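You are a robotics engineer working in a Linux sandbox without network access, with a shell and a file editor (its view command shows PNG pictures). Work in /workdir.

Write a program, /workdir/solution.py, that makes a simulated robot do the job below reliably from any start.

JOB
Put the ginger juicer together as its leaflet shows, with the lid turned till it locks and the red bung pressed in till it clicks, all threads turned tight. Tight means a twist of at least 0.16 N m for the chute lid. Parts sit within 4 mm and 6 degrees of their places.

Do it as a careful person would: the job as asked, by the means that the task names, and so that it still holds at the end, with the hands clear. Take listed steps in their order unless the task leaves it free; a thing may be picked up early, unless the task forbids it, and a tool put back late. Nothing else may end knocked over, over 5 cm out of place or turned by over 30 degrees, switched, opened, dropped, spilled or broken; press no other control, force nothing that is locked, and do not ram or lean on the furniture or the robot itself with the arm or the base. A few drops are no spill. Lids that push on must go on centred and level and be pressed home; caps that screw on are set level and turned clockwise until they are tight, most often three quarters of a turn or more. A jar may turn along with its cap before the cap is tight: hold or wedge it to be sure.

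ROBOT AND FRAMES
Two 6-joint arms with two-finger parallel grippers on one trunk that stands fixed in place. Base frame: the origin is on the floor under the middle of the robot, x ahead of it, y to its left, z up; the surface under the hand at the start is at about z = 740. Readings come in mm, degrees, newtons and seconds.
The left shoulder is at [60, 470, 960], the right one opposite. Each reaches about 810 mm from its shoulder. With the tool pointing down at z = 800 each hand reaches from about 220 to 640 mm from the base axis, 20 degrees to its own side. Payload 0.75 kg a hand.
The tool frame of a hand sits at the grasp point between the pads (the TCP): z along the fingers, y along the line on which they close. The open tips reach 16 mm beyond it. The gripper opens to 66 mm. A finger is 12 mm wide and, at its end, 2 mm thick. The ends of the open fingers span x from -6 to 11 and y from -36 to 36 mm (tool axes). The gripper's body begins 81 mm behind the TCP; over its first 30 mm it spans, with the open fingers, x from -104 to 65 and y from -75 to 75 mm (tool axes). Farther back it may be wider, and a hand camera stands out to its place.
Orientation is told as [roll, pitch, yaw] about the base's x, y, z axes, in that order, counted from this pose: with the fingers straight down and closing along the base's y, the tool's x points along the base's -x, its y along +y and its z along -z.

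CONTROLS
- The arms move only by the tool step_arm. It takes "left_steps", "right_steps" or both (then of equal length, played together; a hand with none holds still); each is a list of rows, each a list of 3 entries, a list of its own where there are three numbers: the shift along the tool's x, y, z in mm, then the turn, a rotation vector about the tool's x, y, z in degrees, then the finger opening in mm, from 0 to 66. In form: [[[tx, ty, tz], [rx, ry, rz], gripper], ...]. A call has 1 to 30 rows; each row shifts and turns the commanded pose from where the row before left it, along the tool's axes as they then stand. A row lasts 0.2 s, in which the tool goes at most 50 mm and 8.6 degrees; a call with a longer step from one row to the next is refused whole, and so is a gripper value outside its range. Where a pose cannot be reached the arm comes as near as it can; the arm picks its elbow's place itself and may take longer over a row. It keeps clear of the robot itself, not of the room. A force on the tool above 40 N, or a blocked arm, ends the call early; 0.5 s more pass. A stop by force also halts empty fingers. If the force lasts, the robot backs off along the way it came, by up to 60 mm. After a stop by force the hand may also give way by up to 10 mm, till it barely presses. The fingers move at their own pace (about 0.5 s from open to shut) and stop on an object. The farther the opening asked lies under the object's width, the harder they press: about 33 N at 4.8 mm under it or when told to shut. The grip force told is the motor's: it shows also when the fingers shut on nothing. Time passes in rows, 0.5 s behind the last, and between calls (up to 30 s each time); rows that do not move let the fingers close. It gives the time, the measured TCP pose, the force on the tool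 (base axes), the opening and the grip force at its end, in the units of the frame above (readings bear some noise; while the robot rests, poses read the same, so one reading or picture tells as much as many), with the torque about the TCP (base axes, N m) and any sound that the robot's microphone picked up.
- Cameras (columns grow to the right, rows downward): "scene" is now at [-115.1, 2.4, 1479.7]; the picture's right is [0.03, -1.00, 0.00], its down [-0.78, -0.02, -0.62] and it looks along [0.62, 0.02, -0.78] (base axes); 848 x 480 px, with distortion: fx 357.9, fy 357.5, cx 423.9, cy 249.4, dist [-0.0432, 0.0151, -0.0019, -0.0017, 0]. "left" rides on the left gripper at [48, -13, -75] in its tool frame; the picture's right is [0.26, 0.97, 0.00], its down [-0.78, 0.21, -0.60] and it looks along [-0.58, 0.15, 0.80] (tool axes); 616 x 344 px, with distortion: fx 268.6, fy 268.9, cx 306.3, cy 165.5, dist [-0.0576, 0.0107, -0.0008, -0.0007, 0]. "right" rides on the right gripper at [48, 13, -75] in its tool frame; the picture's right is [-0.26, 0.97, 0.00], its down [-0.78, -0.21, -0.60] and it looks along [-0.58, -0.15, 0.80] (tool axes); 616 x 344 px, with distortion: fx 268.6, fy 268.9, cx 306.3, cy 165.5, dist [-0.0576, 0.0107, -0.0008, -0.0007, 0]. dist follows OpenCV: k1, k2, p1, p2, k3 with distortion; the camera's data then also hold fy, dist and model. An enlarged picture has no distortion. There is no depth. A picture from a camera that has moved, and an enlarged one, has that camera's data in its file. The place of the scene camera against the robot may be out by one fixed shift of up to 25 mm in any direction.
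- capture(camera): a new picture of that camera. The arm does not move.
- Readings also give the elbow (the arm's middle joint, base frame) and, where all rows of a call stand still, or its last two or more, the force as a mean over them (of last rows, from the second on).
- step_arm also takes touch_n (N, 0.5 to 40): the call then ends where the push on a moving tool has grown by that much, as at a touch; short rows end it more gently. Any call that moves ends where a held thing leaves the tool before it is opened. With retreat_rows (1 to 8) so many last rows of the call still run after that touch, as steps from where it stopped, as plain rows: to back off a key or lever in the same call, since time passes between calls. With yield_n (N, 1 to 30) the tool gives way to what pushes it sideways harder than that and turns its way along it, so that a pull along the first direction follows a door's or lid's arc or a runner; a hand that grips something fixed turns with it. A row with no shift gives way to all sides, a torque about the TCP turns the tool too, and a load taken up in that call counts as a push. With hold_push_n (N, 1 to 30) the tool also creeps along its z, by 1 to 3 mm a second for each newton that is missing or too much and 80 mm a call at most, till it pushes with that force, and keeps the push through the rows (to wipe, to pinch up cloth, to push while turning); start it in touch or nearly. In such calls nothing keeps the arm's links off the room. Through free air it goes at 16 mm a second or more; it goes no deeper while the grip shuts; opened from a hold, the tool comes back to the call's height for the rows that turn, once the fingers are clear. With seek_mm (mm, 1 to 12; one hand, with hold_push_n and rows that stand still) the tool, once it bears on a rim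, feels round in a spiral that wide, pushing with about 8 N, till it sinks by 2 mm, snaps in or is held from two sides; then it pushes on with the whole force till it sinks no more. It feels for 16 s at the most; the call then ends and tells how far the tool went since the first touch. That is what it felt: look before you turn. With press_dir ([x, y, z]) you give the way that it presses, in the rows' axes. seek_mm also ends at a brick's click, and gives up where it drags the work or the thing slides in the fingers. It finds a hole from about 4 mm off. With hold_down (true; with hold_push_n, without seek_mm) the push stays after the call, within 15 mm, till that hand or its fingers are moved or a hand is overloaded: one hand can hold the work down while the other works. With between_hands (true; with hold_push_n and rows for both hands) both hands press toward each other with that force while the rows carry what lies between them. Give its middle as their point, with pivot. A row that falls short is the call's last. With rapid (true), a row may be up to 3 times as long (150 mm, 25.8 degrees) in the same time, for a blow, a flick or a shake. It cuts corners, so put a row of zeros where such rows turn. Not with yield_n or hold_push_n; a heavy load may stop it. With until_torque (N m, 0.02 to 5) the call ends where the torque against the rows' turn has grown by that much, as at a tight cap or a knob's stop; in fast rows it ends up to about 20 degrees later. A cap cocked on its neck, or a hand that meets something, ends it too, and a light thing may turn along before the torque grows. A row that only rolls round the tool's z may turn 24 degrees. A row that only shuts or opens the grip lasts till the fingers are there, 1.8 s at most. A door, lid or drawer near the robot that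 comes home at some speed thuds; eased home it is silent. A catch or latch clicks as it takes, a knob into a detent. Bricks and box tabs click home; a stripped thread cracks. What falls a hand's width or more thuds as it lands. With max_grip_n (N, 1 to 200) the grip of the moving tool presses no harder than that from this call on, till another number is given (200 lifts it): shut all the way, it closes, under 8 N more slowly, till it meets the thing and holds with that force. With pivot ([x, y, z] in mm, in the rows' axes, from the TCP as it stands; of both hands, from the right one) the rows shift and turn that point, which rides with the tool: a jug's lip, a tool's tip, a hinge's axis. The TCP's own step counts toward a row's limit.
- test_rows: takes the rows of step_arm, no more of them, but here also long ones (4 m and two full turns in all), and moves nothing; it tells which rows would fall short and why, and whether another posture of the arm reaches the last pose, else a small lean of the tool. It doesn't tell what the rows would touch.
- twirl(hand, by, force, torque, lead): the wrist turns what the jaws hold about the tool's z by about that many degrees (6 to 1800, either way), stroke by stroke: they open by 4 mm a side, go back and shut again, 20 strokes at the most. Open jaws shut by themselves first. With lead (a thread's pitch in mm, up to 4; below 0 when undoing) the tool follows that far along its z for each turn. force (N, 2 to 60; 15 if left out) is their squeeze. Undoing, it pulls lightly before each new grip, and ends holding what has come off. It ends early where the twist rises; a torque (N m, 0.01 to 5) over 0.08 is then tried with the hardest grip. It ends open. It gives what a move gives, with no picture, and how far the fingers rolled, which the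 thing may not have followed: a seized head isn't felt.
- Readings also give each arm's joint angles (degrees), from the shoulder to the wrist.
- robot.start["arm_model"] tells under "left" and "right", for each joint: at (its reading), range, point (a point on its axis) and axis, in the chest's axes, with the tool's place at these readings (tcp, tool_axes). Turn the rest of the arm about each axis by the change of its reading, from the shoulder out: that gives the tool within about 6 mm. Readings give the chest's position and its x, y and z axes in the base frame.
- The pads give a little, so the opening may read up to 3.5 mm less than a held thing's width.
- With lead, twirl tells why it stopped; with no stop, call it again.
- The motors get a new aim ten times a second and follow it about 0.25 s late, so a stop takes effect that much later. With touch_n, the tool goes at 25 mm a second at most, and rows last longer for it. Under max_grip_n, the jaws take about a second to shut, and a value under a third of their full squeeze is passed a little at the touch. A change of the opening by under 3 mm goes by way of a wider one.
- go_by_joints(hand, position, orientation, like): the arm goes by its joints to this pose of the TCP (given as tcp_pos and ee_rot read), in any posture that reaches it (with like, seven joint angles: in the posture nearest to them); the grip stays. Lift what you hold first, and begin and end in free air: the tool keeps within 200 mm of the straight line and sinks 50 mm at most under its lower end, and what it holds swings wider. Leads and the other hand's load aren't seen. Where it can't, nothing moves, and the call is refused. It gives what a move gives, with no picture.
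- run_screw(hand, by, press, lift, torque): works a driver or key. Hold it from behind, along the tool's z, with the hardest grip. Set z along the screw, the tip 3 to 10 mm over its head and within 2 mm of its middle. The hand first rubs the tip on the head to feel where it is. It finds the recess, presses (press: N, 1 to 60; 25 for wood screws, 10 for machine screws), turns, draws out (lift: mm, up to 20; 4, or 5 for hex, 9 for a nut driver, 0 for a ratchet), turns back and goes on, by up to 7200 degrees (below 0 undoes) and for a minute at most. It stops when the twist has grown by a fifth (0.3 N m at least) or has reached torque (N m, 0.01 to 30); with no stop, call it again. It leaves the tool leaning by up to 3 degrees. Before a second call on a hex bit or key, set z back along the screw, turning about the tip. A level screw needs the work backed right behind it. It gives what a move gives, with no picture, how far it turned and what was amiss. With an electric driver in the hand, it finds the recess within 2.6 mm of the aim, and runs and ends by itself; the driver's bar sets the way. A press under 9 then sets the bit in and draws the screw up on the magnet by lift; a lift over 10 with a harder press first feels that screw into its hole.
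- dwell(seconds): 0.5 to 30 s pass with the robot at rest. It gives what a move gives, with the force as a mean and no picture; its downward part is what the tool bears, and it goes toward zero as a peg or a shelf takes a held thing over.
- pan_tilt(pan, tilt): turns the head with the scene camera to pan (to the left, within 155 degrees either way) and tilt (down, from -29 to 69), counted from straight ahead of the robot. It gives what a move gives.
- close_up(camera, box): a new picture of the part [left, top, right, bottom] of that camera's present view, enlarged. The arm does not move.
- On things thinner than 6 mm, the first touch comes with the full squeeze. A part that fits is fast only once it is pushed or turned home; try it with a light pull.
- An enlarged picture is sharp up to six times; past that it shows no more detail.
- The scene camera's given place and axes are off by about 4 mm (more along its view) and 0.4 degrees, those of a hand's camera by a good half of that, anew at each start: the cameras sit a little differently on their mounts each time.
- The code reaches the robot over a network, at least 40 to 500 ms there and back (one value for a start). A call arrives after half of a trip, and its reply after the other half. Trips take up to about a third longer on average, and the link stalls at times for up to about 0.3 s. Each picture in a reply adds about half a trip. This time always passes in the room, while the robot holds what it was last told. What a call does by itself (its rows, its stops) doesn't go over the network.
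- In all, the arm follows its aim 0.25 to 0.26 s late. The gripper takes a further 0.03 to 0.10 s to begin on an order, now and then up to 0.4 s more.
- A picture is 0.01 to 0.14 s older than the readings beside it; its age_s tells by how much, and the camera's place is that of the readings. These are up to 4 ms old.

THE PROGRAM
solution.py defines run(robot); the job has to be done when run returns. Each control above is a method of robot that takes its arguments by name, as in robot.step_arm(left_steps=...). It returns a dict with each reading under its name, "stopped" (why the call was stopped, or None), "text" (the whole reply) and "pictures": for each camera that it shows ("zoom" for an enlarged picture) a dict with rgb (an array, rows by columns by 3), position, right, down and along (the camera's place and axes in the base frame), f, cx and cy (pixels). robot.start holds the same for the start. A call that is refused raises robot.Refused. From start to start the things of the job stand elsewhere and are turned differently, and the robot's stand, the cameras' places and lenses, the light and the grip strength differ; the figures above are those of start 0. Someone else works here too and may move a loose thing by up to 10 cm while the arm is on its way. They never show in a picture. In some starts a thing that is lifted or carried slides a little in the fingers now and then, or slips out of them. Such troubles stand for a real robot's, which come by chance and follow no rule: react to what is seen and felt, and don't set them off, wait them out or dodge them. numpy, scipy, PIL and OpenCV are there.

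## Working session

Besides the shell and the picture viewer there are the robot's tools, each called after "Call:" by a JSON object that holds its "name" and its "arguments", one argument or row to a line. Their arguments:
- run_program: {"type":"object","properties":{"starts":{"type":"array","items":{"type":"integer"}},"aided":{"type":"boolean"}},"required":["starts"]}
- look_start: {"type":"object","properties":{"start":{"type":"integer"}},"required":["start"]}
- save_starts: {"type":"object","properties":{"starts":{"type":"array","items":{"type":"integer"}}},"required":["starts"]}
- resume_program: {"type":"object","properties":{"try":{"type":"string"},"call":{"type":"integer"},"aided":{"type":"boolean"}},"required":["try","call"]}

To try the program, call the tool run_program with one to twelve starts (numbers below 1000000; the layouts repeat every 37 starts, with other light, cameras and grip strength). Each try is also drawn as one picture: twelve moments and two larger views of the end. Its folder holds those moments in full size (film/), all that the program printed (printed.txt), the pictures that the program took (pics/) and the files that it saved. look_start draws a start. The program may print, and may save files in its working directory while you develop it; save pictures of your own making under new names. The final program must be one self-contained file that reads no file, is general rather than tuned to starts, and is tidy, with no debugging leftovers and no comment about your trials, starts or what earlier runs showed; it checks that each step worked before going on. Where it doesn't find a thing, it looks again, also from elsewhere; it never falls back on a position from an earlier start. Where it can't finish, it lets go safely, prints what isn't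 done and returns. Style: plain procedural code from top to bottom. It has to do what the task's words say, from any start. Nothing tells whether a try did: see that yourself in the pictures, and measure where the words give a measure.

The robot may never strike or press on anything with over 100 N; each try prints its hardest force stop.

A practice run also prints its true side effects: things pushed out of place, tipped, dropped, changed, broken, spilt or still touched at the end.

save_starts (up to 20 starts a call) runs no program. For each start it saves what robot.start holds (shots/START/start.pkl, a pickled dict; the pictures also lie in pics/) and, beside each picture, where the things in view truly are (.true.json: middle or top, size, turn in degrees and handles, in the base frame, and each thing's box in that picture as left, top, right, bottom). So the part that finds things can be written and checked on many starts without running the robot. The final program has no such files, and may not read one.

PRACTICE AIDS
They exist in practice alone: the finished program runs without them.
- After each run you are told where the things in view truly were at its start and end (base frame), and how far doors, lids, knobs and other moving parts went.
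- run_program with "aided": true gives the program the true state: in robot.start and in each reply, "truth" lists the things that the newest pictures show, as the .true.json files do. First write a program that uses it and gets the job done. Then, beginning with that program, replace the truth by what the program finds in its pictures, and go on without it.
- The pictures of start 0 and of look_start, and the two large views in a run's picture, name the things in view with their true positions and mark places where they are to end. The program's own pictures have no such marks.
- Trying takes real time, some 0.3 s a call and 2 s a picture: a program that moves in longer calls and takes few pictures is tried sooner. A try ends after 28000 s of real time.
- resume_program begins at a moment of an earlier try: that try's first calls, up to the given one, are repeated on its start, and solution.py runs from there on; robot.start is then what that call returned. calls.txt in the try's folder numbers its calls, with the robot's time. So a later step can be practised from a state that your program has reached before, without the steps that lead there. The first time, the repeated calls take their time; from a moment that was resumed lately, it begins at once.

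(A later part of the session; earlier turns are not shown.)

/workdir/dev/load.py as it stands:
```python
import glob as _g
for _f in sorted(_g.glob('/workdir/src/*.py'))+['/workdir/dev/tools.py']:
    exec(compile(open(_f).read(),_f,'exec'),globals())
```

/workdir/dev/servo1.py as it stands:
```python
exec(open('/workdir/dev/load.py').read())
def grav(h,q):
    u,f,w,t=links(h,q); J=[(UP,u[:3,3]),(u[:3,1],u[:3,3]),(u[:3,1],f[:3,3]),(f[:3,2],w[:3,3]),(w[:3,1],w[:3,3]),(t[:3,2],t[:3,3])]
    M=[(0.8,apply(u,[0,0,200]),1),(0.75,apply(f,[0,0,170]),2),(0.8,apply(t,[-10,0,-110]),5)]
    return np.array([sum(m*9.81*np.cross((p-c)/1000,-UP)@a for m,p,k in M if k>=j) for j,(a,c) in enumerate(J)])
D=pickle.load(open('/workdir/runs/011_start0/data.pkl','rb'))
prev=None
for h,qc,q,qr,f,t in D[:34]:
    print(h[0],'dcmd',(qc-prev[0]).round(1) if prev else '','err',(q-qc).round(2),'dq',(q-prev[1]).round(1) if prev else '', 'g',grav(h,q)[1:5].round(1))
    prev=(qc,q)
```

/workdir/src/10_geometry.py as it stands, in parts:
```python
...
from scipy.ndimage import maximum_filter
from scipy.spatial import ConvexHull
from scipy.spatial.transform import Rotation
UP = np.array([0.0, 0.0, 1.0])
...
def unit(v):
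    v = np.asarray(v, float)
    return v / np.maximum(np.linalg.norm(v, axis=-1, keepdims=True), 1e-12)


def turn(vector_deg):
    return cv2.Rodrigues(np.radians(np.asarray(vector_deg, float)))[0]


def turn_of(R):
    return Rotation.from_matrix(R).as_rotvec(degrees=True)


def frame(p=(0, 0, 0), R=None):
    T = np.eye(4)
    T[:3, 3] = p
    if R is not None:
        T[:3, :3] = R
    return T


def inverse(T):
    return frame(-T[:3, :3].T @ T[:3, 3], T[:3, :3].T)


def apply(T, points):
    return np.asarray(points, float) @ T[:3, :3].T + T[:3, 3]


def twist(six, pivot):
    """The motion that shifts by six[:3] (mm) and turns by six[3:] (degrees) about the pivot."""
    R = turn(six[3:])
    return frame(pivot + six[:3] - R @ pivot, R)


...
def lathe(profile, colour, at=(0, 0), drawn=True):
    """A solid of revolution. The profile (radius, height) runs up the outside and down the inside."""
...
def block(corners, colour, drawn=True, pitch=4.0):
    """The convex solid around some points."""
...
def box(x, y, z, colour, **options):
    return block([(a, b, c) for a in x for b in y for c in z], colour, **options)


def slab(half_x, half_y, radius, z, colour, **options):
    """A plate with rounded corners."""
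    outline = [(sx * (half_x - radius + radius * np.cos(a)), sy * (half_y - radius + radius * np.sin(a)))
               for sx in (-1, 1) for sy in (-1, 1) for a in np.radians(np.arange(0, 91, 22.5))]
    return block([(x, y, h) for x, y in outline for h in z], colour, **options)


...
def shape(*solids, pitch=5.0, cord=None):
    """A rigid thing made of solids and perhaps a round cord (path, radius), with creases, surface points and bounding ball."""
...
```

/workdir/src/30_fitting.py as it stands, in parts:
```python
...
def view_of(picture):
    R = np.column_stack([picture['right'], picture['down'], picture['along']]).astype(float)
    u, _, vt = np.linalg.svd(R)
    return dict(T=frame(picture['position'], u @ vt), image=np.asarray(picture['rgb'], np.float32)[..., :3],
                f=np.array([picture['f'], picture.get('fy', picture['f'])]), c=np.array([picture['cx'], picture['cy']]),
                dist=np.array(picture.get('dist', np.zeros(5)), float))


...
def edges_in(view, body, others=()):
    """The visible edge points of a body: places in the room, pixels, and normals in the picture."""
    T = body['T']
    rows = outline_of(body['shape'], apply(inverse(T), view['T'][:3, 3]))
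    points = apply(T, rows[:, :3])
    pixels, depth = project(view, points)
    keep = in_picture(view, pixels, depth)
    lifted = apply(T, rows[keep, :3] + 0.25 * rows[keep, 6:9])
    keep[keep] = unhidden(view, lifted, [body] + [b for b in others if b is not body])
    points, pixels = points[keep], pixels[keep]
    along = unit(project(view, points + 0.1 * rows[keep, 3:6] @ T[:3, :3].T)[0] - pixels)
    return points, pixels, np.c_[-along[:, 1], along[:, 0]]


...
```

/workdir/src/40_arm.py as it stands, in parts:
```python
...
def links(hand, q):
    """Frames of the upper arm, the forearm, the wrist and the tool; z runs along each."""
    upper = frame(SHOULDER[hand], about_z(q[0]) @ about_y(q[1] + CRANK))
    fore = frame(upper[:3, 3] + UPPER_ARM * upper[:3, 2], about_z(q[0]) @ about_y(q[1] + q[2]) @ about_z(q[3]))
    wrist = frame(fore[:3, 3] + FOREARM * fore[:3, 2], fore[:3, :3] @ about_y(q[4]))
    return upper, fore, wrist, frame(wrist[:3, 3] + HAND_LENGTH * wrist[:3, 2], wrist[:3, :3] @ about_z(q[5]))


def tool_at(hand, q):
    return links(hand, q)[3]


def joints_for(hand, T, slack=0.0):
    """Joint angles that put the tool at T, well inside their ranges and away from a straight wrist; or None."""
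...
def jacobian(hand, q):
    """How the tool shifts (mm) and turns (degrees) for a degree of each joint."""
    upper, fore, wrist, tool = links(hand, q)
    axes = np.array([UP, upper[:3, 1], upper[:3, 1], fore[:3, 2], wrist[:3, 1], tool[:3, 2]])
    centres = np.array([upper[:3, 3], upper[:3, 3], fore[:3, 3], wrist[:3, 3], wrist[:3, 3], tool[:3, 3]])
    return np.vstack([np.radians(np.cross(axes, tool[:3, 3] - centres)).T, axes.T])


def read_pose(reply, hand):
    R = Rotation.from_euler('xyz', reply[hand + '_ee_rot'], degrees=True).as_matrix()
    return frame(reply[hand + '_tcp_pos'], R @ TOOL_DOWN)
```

View /tmp/m.png

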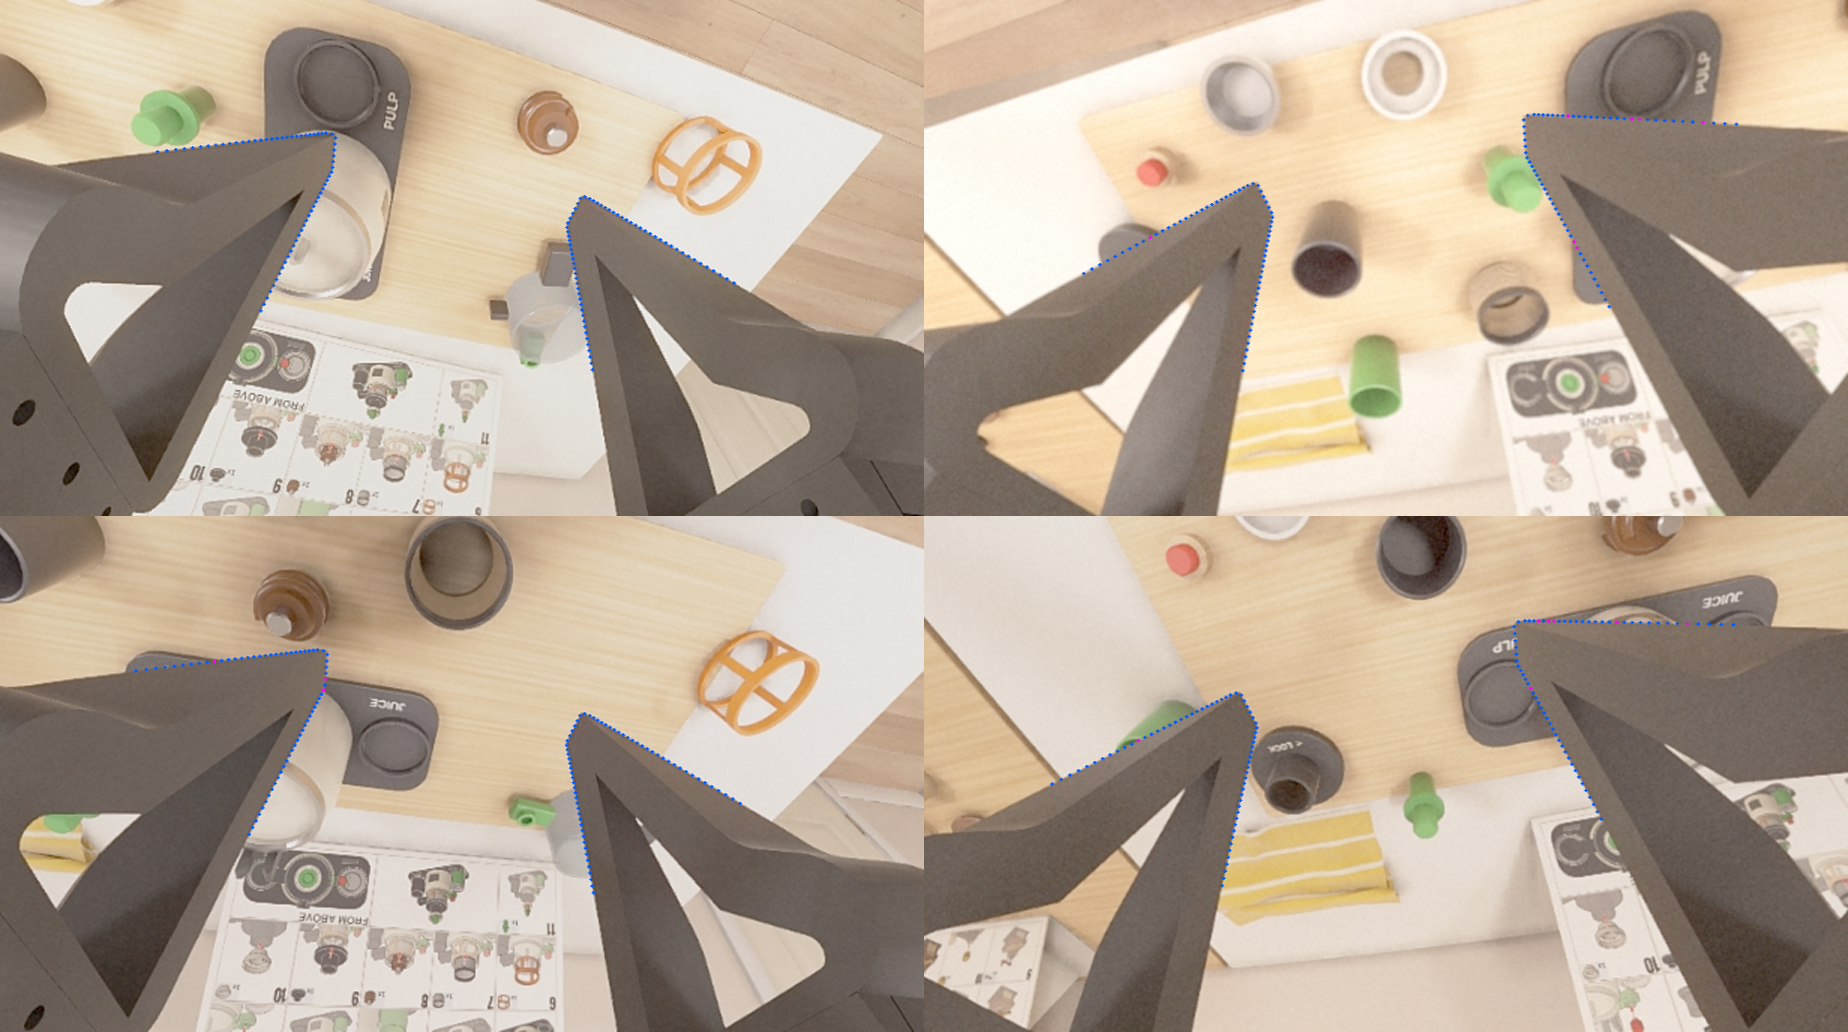

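```bash
cd /workdir
cat > src/20_shapes.py <<'E'


# ---------------------------------------------------------------- the juicer, the board and the hands (mm)

TABLE_Z, BOARD_Z = 740.0, 752.0
BOARD_HALF = np.array([379.7, 167.3])
RING_X = 99.1


def cup_shape(colour):
    return shape(lathe([(0, 0), (27.1, 0), (28.4, 1.3), (28.4, 72), (25.4, 72), (25.4, 3), (0, 3)], colour))


def base_shape():
    solids = [slab(135.8, 59.8, 33.2, (0, 9.4), 'dark'),
              lathe([(0, 9.4), (58.2, 9.4), (58.2, 81.9), (51.9, 99.5), (0, 99.5)], 'white'),
              lathe([(45.6, 99.8), (51.2, 99.8), (51.2, 109), (47.6, 109), (45.6, 106)], 'steel'),
              lathe([(0, 100), (5.4, 100), (5.4, 121), (2.7, 125), (0, 125)], 'steel'),
              box((-13.2, 13.2), (53.3, 64.9), (60, 94.3), 'dark')]
    for s in (-1, 1):
        solids.append(lathe([(29.6, 9.4), (34.1, 9.4), (34.1, 17), (30.9, 17), (29.6, 14.7)], 'dark', at=(s * RING_X, 0)))
        solids.append(block([(s * x, y, z) for y in (53.3, 64.9)
                             for x, z in ((6, 94.3), (13.9, 94.3), (13.9, 127.8), (9.7, 127.8), (6, 121))], 'dark'))
    return shape(*solids)


def auger_shape():
    s = np.linspace(0, 1, 80)
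    radius = 22.2 - 4.0 * s
    thread = np.c_[radius * np.cos(4 * np.pi * s), radius * np.sin(4 * np.pi * s), 7.0 + 29.4 * s]
    return shape(lathe([(0, 0), (22.3, 0), (16, 40), (0, 40)], 'brown'),
                 lathe([(0, 40), (8, 40), (8, 53.9), (6.7, 55.2), (0, 55.2)], 'steel'), cord=(thread, 3.9))


SHAPES = {
    'board': shape(slab(*BOARD_HALF, 8.4, (0, 12), 'wood'), pitch=40),
    'base': base_shape(),
    'holder': shape(lathe([(7, 0), (15.9, 0), (15.9, 13.9), (7, 13.9)], 'wood'), pitch=3.5),
    'juice cup': cup_shape('green'),
    'pulp cup': cup_shape('dark'),
    'sieve': shape(lathe([(0, 0), (21.5, 0), (23.5, 2), (23.5, 14), (29.1, 14), (29.1, 24.1), (24.9, 24.1), (20.8, 14.2),
                          (18.9, 4.1), (0, 4.1)], 'grey'), pitch=4),
    'bowl': shape(lathe([(8.8, 0), (42.7, 0), (44.6, 1.9), (44.6, 61.4), (40.9, 61.4), (40.9, 5.2), (8.8, 5.2)], 'clear'),
                  box((-91.3, -43), (-11.7, 11.7), (13, 25.3), 'green'),
                  lathe([(6.1, 25.3), (10.4, 25.3), (10.4, 33.8), (6.1, 33.8)], 'green', at=(-77.3, 0)),
                  box((43, 89.2), (-14.6, 14.6), (14, 31.8), 'dark'),
                  box((-4.6, 4.6), (43, 63.6), (12.6, 35.8), 'dark')),
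    'bung': shape(lathe([(0, 0), (4, 0), (5.5, 1.5), (5.5, 8), (10.4, 8), (10.4, 20.3), (9.2, 22.2), (0, 22.2)], 'red'), pitch=3),
    'cage': shape(lathe([(35, 40), (39.7, 40), (39.7, 49.9), (36.1, 49.9), (35, 48.3)], 'orange'),
                  lathe([(35, 0), (37, 0), (39.7, 2.8), (39.7, 6.8), (35, 6.8)], 'orange'), pitch=4),
    'strainer': shape(lathe([(30.4, 44.7), (33.7, 44.7), (33.7, 55.6), (31.3, 55.6), (30.4, 54)], 'dark'),
                      lathe([(30.4, 8.6), (33.7, 8.6), (33.7, 44.7), (30.4, 44.7)], 'mesh', drawn=False),
                      lathe([(29, 0), (31.3, 0), (32.2, 3), (32.2, 8.6), (27, 8.6)], 'dark')),
    'auger': auger_shape(),
    'lid': shape(lathe([(45.5, 0), (49.1, 0), (49.1, 12.7), (48, 14.6), (24.3, 14.6), (24.3, 53.3), (21, 53.3), (19.8, 51.7),
                        (19.8, 10.6), (45.5, 10.6)], 'dark')),
    'hopper': shape(lathe([(15.7, 0), (17.4, 0), (18.8, 1.4), (18.8, 14), (23, 14), (29.5, 19.9), (29.5, 32), (25.85, 32),
                           (25.85, 20.2), (15.7, 18.4)], 'white'), pitch=4),
    'pusher': shape(lathe([(0, 0), (12.5, 0), (14.2, 1.7), (14.2, 43.9), (20.9, 43.9), (20.9, 48.9), (11, 48.9), (12.5, 73),
                           (11.7, 76), (10.1, 78), (0, 78)], 'green'), pitch=4),
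}


def part(seat, entry, into, grips, fall=0.0):
    """Where a part sits on the base, how far above that it starts to engage, what takes it, how it can be held
    (radius and height of the pads' middle, thickness there), and how far it may slide home by itself."""
    return dict(seat=np.array(seat, float), entry=entry, into=into, grips=grips, fall=fall)


PARTS = {
    'juice cup': part((-RING_X, 0, 9.4), 8, 'base', [(0, 58, 56.8), (26.9, 62, 3.0)]),
    'pulp cup': part((RING_X, 0, 9.4), 8, 'base', [(0, 58, 56.8), (26.9, 62, 3.0)]),
    'sieve': part((-RING_X, 0, 67.4), 14, 'juice cup', [(0, 20.5, 58.2)]),
    'bowl': part((0, 0, 100), 25, 'base', [(42.7, 50, 3.7)]),
    'bung': part((-77.3, 0, 125.8), 8, 'bowl', [(0, 17, 20.8)]),
    'cage': part((0, 0, 105.2), 56, 'bowl', [(37.4, 45, 4.7)], fall=19),
    'strainer': part((0, 0, 105.2), 56, 'cage', [(32, 50, 3.3)], fall=12),
    'auger': part((0, 0, 105.2), 56, 'strainer', [(0, 49, 16.0)], fall=4),
    'lid': part((0, 0, 150.8), 11, 'bowl', [(0, 40, 48.6)]),
    'hopper': part((0, 0, 190), 14, 'lid', [(0, 27, 59.0)]),
    'pusher': part((0, 0, 165.5), 56, 'hopper', [(0, 65, 24.0)], fall=2),
}

WIDEST = 66.0
PAD = np.array([3.9, 0.0, 12.0])


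def finger_shape(side, spare, drawn):
    """A finger whose tip touches y = 0, thickened by some spare."""
    def level(z, x0, x1, y0, y1):
        return [(x, side * y, z) for x in (x0 - spare, x1 + spare) for y in (y0 - spare, y1 + spare)]
    waist = level(-25, -15.2, 17.2, 3.7, 19.1)
    end = block(level(16 + spare, -1, 8.8, -0.1, 1.8) + waist, 'dark', drawn=drawn, pitch=1.5)
    edges = end['edges']
    end['edges'] = edges[(edges[:, 2] > -24) & ((edges[:, 6] < 0.3) | (side * edges[:, 7] > -0.3))]
    root = block(waist + level(-46, -26, 27, 5.6, 26.5) + level(-54, -27, 28.5, 6.5, 27) + level(-72, -19, 19, 7, 27),
                 'dark', drawn=False)
    return shape(end, root, pitch=4.5)


FINGERS = {side: finger_shape(side, 0.0, True) for side in (-1, 1)}
FINGER_SCREENS = {side: finger_shape(side, 1.2, False) for side in (-1, 1)}
PALM = shape(box((-20, 20), (-76, 76), (-100, -69), 'dark', drawn=False),
             box((19, 65), (-24, 24), (-111, -65), 'dark', drawn=False),
             block([(x, y, z) for y in (-25, 25) for x, z in ((-19, -81), (-104, -88), (-112, -100), (-100, -145), (-19, -135))],
                   'dark', drawn=False),
             box((-40, 30), (-32, 32), (-215, -100), 'dark', drawn=False), pitch=12)
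LIMB = shape(lathe([(0, -20), (36, -20), (36, 320), (0, 320)], 'dark', drawn=False), pitch=25)
E
cat > src/50_motion.py <<'E'


# ---------------------------------------------------------------- where a hand truly is

SAG = np.array([0.0, 0.15, 0.15, 0.4, 0.4, 0.0])
STICTION = np.array([0.13, 0.55, 0.38, 0.19, 0.22, 0.19])
ROOM_PIVOT = np.array([450.0, 0.0, 800.0])
OFFSET, FLEX, TOOL, ROOM, LOCAL = slice(0, 6), slice(6, 12), slice(12, 18), slice(18, 24), slice(24, 30)
ERROR_PRIOR = np.r_[0.8, 0.8, 1.0, 1.5, 1.5, 1.5, 0, 0.08, 0.08, 0.5, 0.5, 0, 3, 3, 3, 1.2, 1.2, 1.2,
                    11, 11, 3, 0.4, 0.4, 0.6, 0.9, 0.9, 0.9, 0.3, 0.3, 0.3]


def weight_torques(hand, q):
    """What the arm's own weight puts on each joint (N m)."""
    upper, fore, wrist, tool = links(hand, q)
    torques = np.zeros(6)
    for newtons, centre, carriers in ((7.8, apply(upper, [0, 0, 200]), 2), (7.4, apply(fore, [0, 0, 170]), 3),
                                      (7.8, apply(tool, [-10, 0, -110]), 6)):
        torques[:carriers] -= newtons * sink_rates(hand, q, centre)[:carriers]
    return torques


def sink_rates(hand, q, point):
    """How fast a point on the arm rises with each joint (m per radian)."""
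    J = jacobian(hand, q)
    lever = point - tool_at(hand, q)[:3, 3]
    return (np.degrees(J[2]) + J[3] * lever[1] - J[4] * lever[0]) / 1000


def new_arm(reply, hand):
    q = joints_for(hand, read_pose(reply, hand), 200)
    return dict(hand=hand, q=q, aim=q - SAG * weight_torques(hand, q), unsure=np.ones(6), opening=WIDEST,
                width=reply[hand + '_width'], error=np.zeros(30), doubt=np.diag(ERROR_PRIOR ** 2), held=None, grasp=None)


def true_pose(arm, q=None):
    """Where the fingers are in the room when the joints read q."""
    q, e = arm['q'] if q is None else q, arm['error']
    T = tool_at(arm['hand'], q + e[OFFSET] + e[FLEX] * weight_torques(arm['hand'], q)) @ twist(e[TOOL], np.zeros(3))
    T = twist(e[ROOM], ROOM_PIVOT) @ T
    return twist(e[LOCAL], T[:3, 3]) @ T


def joints_to(arm, T, slack=0.0):
    """The joint readings at which the fingers truly are at T, or None."""
    e = arm['error']
    T = inverse(twist(e[ROOM], ROOM_PIVOT)) @ twist(-e[LOCAL], T[:3, 3]) @ T @ inverse(twist(e[TOOL], np.zeros(3)))
    q = joints_for(arm['hand'], T, 30)
    if q is None:
        return None
    q = q - e[OFFSET] - e[FLEX] * weight_torques(arm['hand'], q)
    return q if (q > JOINT_LOW - slack).all() and (q < JOINT_HIGH + slack).all() else None


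def error_effects(arm):
    """How the true pose shifts and turns with each entry of the arm's error."""
    J, T = jacobian(arm['hand'], arm['q']), tool_at(arm['hand'], arm['q'])
    room = np.eye(6)
    room[:3, 3:] = np.radians(np.cross(np.eye(3), T[:3, 3] - ROOM_PIVOT)).T
    return np.hstack([J, J * weight_torques(arm['hand'], arm['q']), np.kron(np.eye(2), T[:3, :3]), room, np.eye(6)])


def learn_error(arm, shift, remaining):
    """Take in that a picture put the hand off by this shift, with this uncertainty left."""
    H = error_effects(arm)
    before = H @ arm['doubt'] @ H.T
    gain = arm['doubt'] @ H.T @ np.linalg.inv(before)
    arm['error'] = arm['error'] + gain @ shift
    arm['doubt'] = arm['doubt'] - gain @ (before - remaining) @ gain.T


def take_readings(arm, T):
    """Note a new reading of the tool. The local part of the error fades as the arm moves on."""
    q = joints_for(arm['hand'], T, 200)
    if q is None:
        return
    kept = np.ones(30)
    kept[LOCAL] = 0.985 * np.exp(-np.linalg.norm(q - arm['q']) / 40)
    arm['q'], arm['error'] = q, arm['error'] * kept
    arm['doubt'] = arm['doubt'] * np.outer(kept, kept) + np.diag((1 - kept ** 2) * ERROR_PRIOR ** 2)


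# ---------------------------------------------------------------- moving an arm

class Trouble(Exception):
    """A step did not go as planned."""


def send(job, arm, aims, **options):
    """Drive the joints' aim through these points, one row each."""
    hand, reply = arm['hand'], None
    poses = [tool_at(hand, q) for q in [arm['aim']] + list(aims)]
    steps = [inverse(a) @ b for a, b in zip(poses, poses[1:])]
    rows = [[step[:3, 3].tolist(), turn_of(step[:3, :3]).tolist(), float(arm['opening'])] for step in steps]
    for first in range(0, len(rows), 30):
        reply = job['robot'].step_arm(**{hand + '_steps': rows[first:first + 30]}, **options)
        job['sounds'] += [line for line in reply['text'].splitlines() if 'click' in line or 'thud' in line or 'crack' in line]
        if reply['stopped']:
            break
    take_readings(arm, read_pose(reply, hand))
    arm['width'], arm['aim'] = reply[hand + '_width'], aims[-1]
    if reply['stopped']:
        arm['aim'], arm['unsure'] = arm['q'] - SAG * weight_torques(hand, arm['q']), np.ones(6)
    if arm['held']:
        job['things'][arm['held']]['T'] = true_pose(arm) @ inverse(arm['grasp'])
    return reply


def drive(job, arm, path, free=True, push=None, **options):
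    """Move through these joint readings, leading the joints by their sag and stiction and by what a push (N) needs."""
    hand, start = arm['hand'], arm['q']
    aims, behind, way = [], start, np.zeros(6)
    for q in path:
        ahead = np.abs(q - behind) > 0.1
        way, behind = np.where(ahead, np.sign(q - behind), way), np.where(ahead, q, behind)
        aims.append(q - SAG * weight_torques(hand, q) + STICTION * way)
    if push is not None:
        lead = SOFTNESS * (np.degrees(jacobian(hand, path[-1])[:3]).T @ push) / 1000
        aims += [aims[-1] + lead * s for s in np.linspace(0, 1, 7)[1:]]
    reply = send(job, arm, aims, **options)
    if free and not reply['stopped']:
        gain = np.abs(way) * arm['unsure']
        arm['aim'] = arm['aim'] + gain * (arm['q'] - path[-1])
        arm['unsure'] = np.maximum(arm['unsure'] - 0.5 * gain, 0.35)
    return reply


SOFTNESS = np.array([0.15, 0.15, 0.15, 0.4, 0.4, 0.4])


def between(A, B, share):
    return frame(A[:3, 3] + share * (B[:3, 3] - A[:3, 3]), turn(share * turn_of(B[:3, :3] @ A[:3, :3].T)) @ A[:3, :3])


def glide(job, arm, T, pace=8.0, **options):
    """Move the fingers along a straight line to T, by about so many mm a row."""
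    start = true_pose(arm)
    length = max(np.linalg.norm(T[:3, 3] - start[:3, 3]), 4 * np.linalg.norm(turn_of(T[:3, :3] @ start[:3, :3].T)))
    count = int(length / pace) + 1
    path = [joints_to(arm, between(start, T, (k + 1) / count), 5) for k in range(count)]
    if any(q is None for q in path) or np.abs(np.diff([arm['q']] + path, axis=0)).max() > 25:
        raise Trouble('a straight move is out of reach')
    return drive(job, arm, path, **options)


def miss(arm, T, point):
    """By how much a point that rides with the tool misses where it would be with the tool at T."""
    return apply(true_pose(arm), point) - apply(T, point)


def settle(job, arm, T, point=PAD, within=0.9, pace=8.0):
    """Go to T and correct till the point is there, as far as the sticky joints let it."""
    for attempt in range(5):
        glide(job, arm, T, pace)
        if np.linalg.norm(miss(arm, T, point) * [1, 1, 0.4]) < within * (1 + 0.15 * attempt):
            break


def set_fingers(job, arm, opening, **options):
    arm['opening'] = float(np.clip(opening, 0, WIDEST))
    return send(job, arm, [arm['aim']], **options)


def raised(T, by, direction=UP):
    return frame(T[:3, 3] + by * direction, T[:3, :3])
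E
cat > src/55_routes.py <<'E'


# ---------------------------------------------------------------- keeping clear

def ground_under(job, points):
    inside = np.abs(apply(inverse(job['things']['board']['T']), points)[..., :2]) < BOARD_HALF + 2
    return np.where(inside.all(-1), BOARD_Z, TABLE_Z)


def finger_bodies(T, width, shapes):
    return [dict(shape=shapes[side], T=T @ frame([0, side * width / 2, 0])) for side in (-1, 1)]


def arm_bodies(hand, q, T):
    """The palm, the forearm and the upper arm."""
    upper, fore, _, _ = links(hand, q)
    return [dict(shape=PALM, T=T), dict(shape=LIMB, T=fore), dict(shape=LIMB, T=upper)]


def surface(bodies):
    return np.vstack([apply(body['T'], body['shape']['skin'][:, :3]) for body in bodies])


def obstacles(job, arm, without=()):
    """The surfaces of all things and of the other arm, ready for distance queries."""
    other = job['arms'][HANDS[arm['hand'] == 'left']]
    bodies = [thing for name, thing in job['things'].items() if name != 'board' and name not in without]
    bodies += arm_bodies(other['hand'], other['q'], true_pose(other)) + finger_bodies(true_pose(other), other['width'], FINGERS)
    return cKDTree(surface(bodies + job['fences']))


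def clearance(job, tree, points, far=45.0):
    points = points[points[:, 2] < tree.maxes[2] + far]
    if not len(points):
        return far
    nearest = tree.query(points, distance_upper_bound=far)[0].min()
    return float(min(far, nearest, (points[:, 2] - ground_under(job, points)).min()))


def moving_surface(job, arm, q, width):
    T = true_pose(arm, q)
    bodies = arm_bodies(arm['hand'], q, T)[:2] + finger_bodies(T, width, FINGERS)
    if arm['held']:
        bodies.append(dict(shape=SHAPES[arm['held']], T=T @ inverse(arm['grasp'])))
    return np.vstack([surface(bodies[:2]), surface(bodies[2:])[::3]])


def lifted_to(arm, q, height):
    """The same hand pose at a greater height, drawn back towards the shoulder as far as that needs."""
    T = true_pose(arm, q)
    if height <= T[2, 3]:
        return q
    back = unit((SHOULDER[arm['hand']] - T[:3, 3]) * [1, 1, 0])
    for retreat in np.arange(0, 160, 15):
        high = joints_to(arm, raised(raised(T, height - T[2, 3]), retreat, back), 4)
        if high is not None and np.abs(high - q).max() < 90:
            return high
    return q


def rows_through(hand, corners, pace=30.0):
    """Joint readings, one for each row, along straight stretches in joint space; slower at the corners."""
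    path = []
    for a, b in zip(corners, corners[1:]):
        if np.abs(b - a).max() < 0.01:
            continue
        poses = [tool_at(hand, a + (b - a) * s) for s in np.linspace(0, 1, 13)]
        longest = max(max(np.linalg.norm(B[:3, 3] - A[:3, 3]) / pace, np.linalg.norm(turn_of(B[:3, :3] @ A[:3, :3].T)) / 6.5)
                      for A, B in zip(poses, poses[1:]))
        weights = np.r_[0.4, np.ones(int(12 * longest)), 0.6, 0.3]
        path += [a + (b - a) * s for s in np.cumsum(weights) / weights.sum()]
    return path or [corners[-1]]


def route(job, arm, goal):
    """Corners of a way to the goal that keeps clear, and by how much it falls short of the clearance wanted."""
    tree, width = obstacles(job, arm, [arm['held']]), max(arm['opening'], arm['width'])
    ends = [true_pose(arm, q)[:3, 3] for q in (arm['q'], goal)]
    at_ends = [clearance(job, tree, moving_surface(job, arm, q, width)) for q in (arm['q'], goal)]
    ways = []
    for height in (0, 850, 890, 930, 970, 1010, 1060, 1120, 1180):
        corners = [arm['q'], lifted_to(arm, arm['q'], height), lifted_to(arm, goal, height), goal]
        shortfall = 0.0
        for q in rows_through(arm['hand'], corners, 20.0):
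            place = true_pose(arm, q)[:3, 3]
            wanted = min(30.0, *[0.8 * c + 0.15 * np.linalg.norm(place - end) for c, end in zip(at_ends, ends)])
            shortfall = max(shortfall, 1 - clearance(job, tree, moving_surface(job, arm, q, width)) / wanted)
            if ways and shortfall >= min(way[1] for way in ways):
                break
        ways.append((corners, shortfall))
        if shortfall <= 0:
            break
    return min(ways, key=lambda way: way[1])


def travel(job, arm, goal):
    """Go through free air to these joint readings."""
    if goal is None:
        raise Trouble('a pose is out of reach')
    corners, shortfall = route(job, arm, goal)
    if shortfall > 0.6:
        raise Trouble('there is no clear way')
    reply = drive(job, arm, rows_through(arm['hand'], corners))
    if reply['stopped']:
        raise Trouble('a move was stopped: %s' % reply['stopped'])


def park(job, arm):
    rest = joints_for(arm['hand'], frame([215, np.sign(SHOULDER[arm['hand']][1]) * 520, 1120], TOOL_DOWN))
    rest[5] = np.clip(arm['q'][5], -150, 150)
    if np.abs(rest - arm['q']).max() > 4:
        travel(job, arm, rest)
E
python3 - <<'E'
s=open('/workdir/src/10_geometry.py').read()
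s=s.replace("import ConvexHull","import ConvexHull, cKDTree")
open('/workdir/src/10_geometry.py','w').write(s)
s=open('/workdir/src/30_fitting.py').read()
s=s.replace("dist=np.array(picture.get('dist', np.zeros(5)), float))","dist=np.array(picture.get('dist', np.zeros(5)), float), screens=[])")
s=s.replace("[body] + [b for b in others if b is not body])","[body] + [b for b in others if b is not body] + view['screens'])")
open('/workdir/src/30_fitting.py','w').write(s)
E
cat > /tmp/a.py <<'E'
exec(open('/workdir/dev/servo1.py').read().split('D=pickle')[0])
q=np.array([-30,10,90,20,60,100.])
print(grav('left',q),weight_torques('left',q))
t=time.time()
for i in range(200): weight_torques('left',q)
print((time.time()-t)/200)
t=time.time()
for i in range(200): joints_for('left',tool_at('left',q))
print((time.time()-t)/200)
print({n:(len(s['skin']),len(s['edges'])) for n,s in SHAPES.items()},len(PALM['skin']),len(LIMB['skin']),len(FINGERS[1]['skin']))
E
python3 /tmp/a.py
```

```text
[ 0.    6.04  3.78 -0.14  0.21  0.02] [ 0.    6.03  3.77 -0.14  0.21  0.02]
0.00035871505737304686
7.293820381164551e-05
{'board': (302, 352), 'base': (7426, 1743), 'holder': (336, 150), 'juice cup': (1389, 280), 'pulp cup': (1389, 280), 'sieve': (923, 368), 'bowl': (2761, 793), 'bung': (317, 195), 'cage': (1048, 683), 'strainer': (1474, 546), 'auger': (478, 191), 'lid': (1603, 650), 'hopper': (1027, 499), 'pusher': (816, 292)} 1151 214 923
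```

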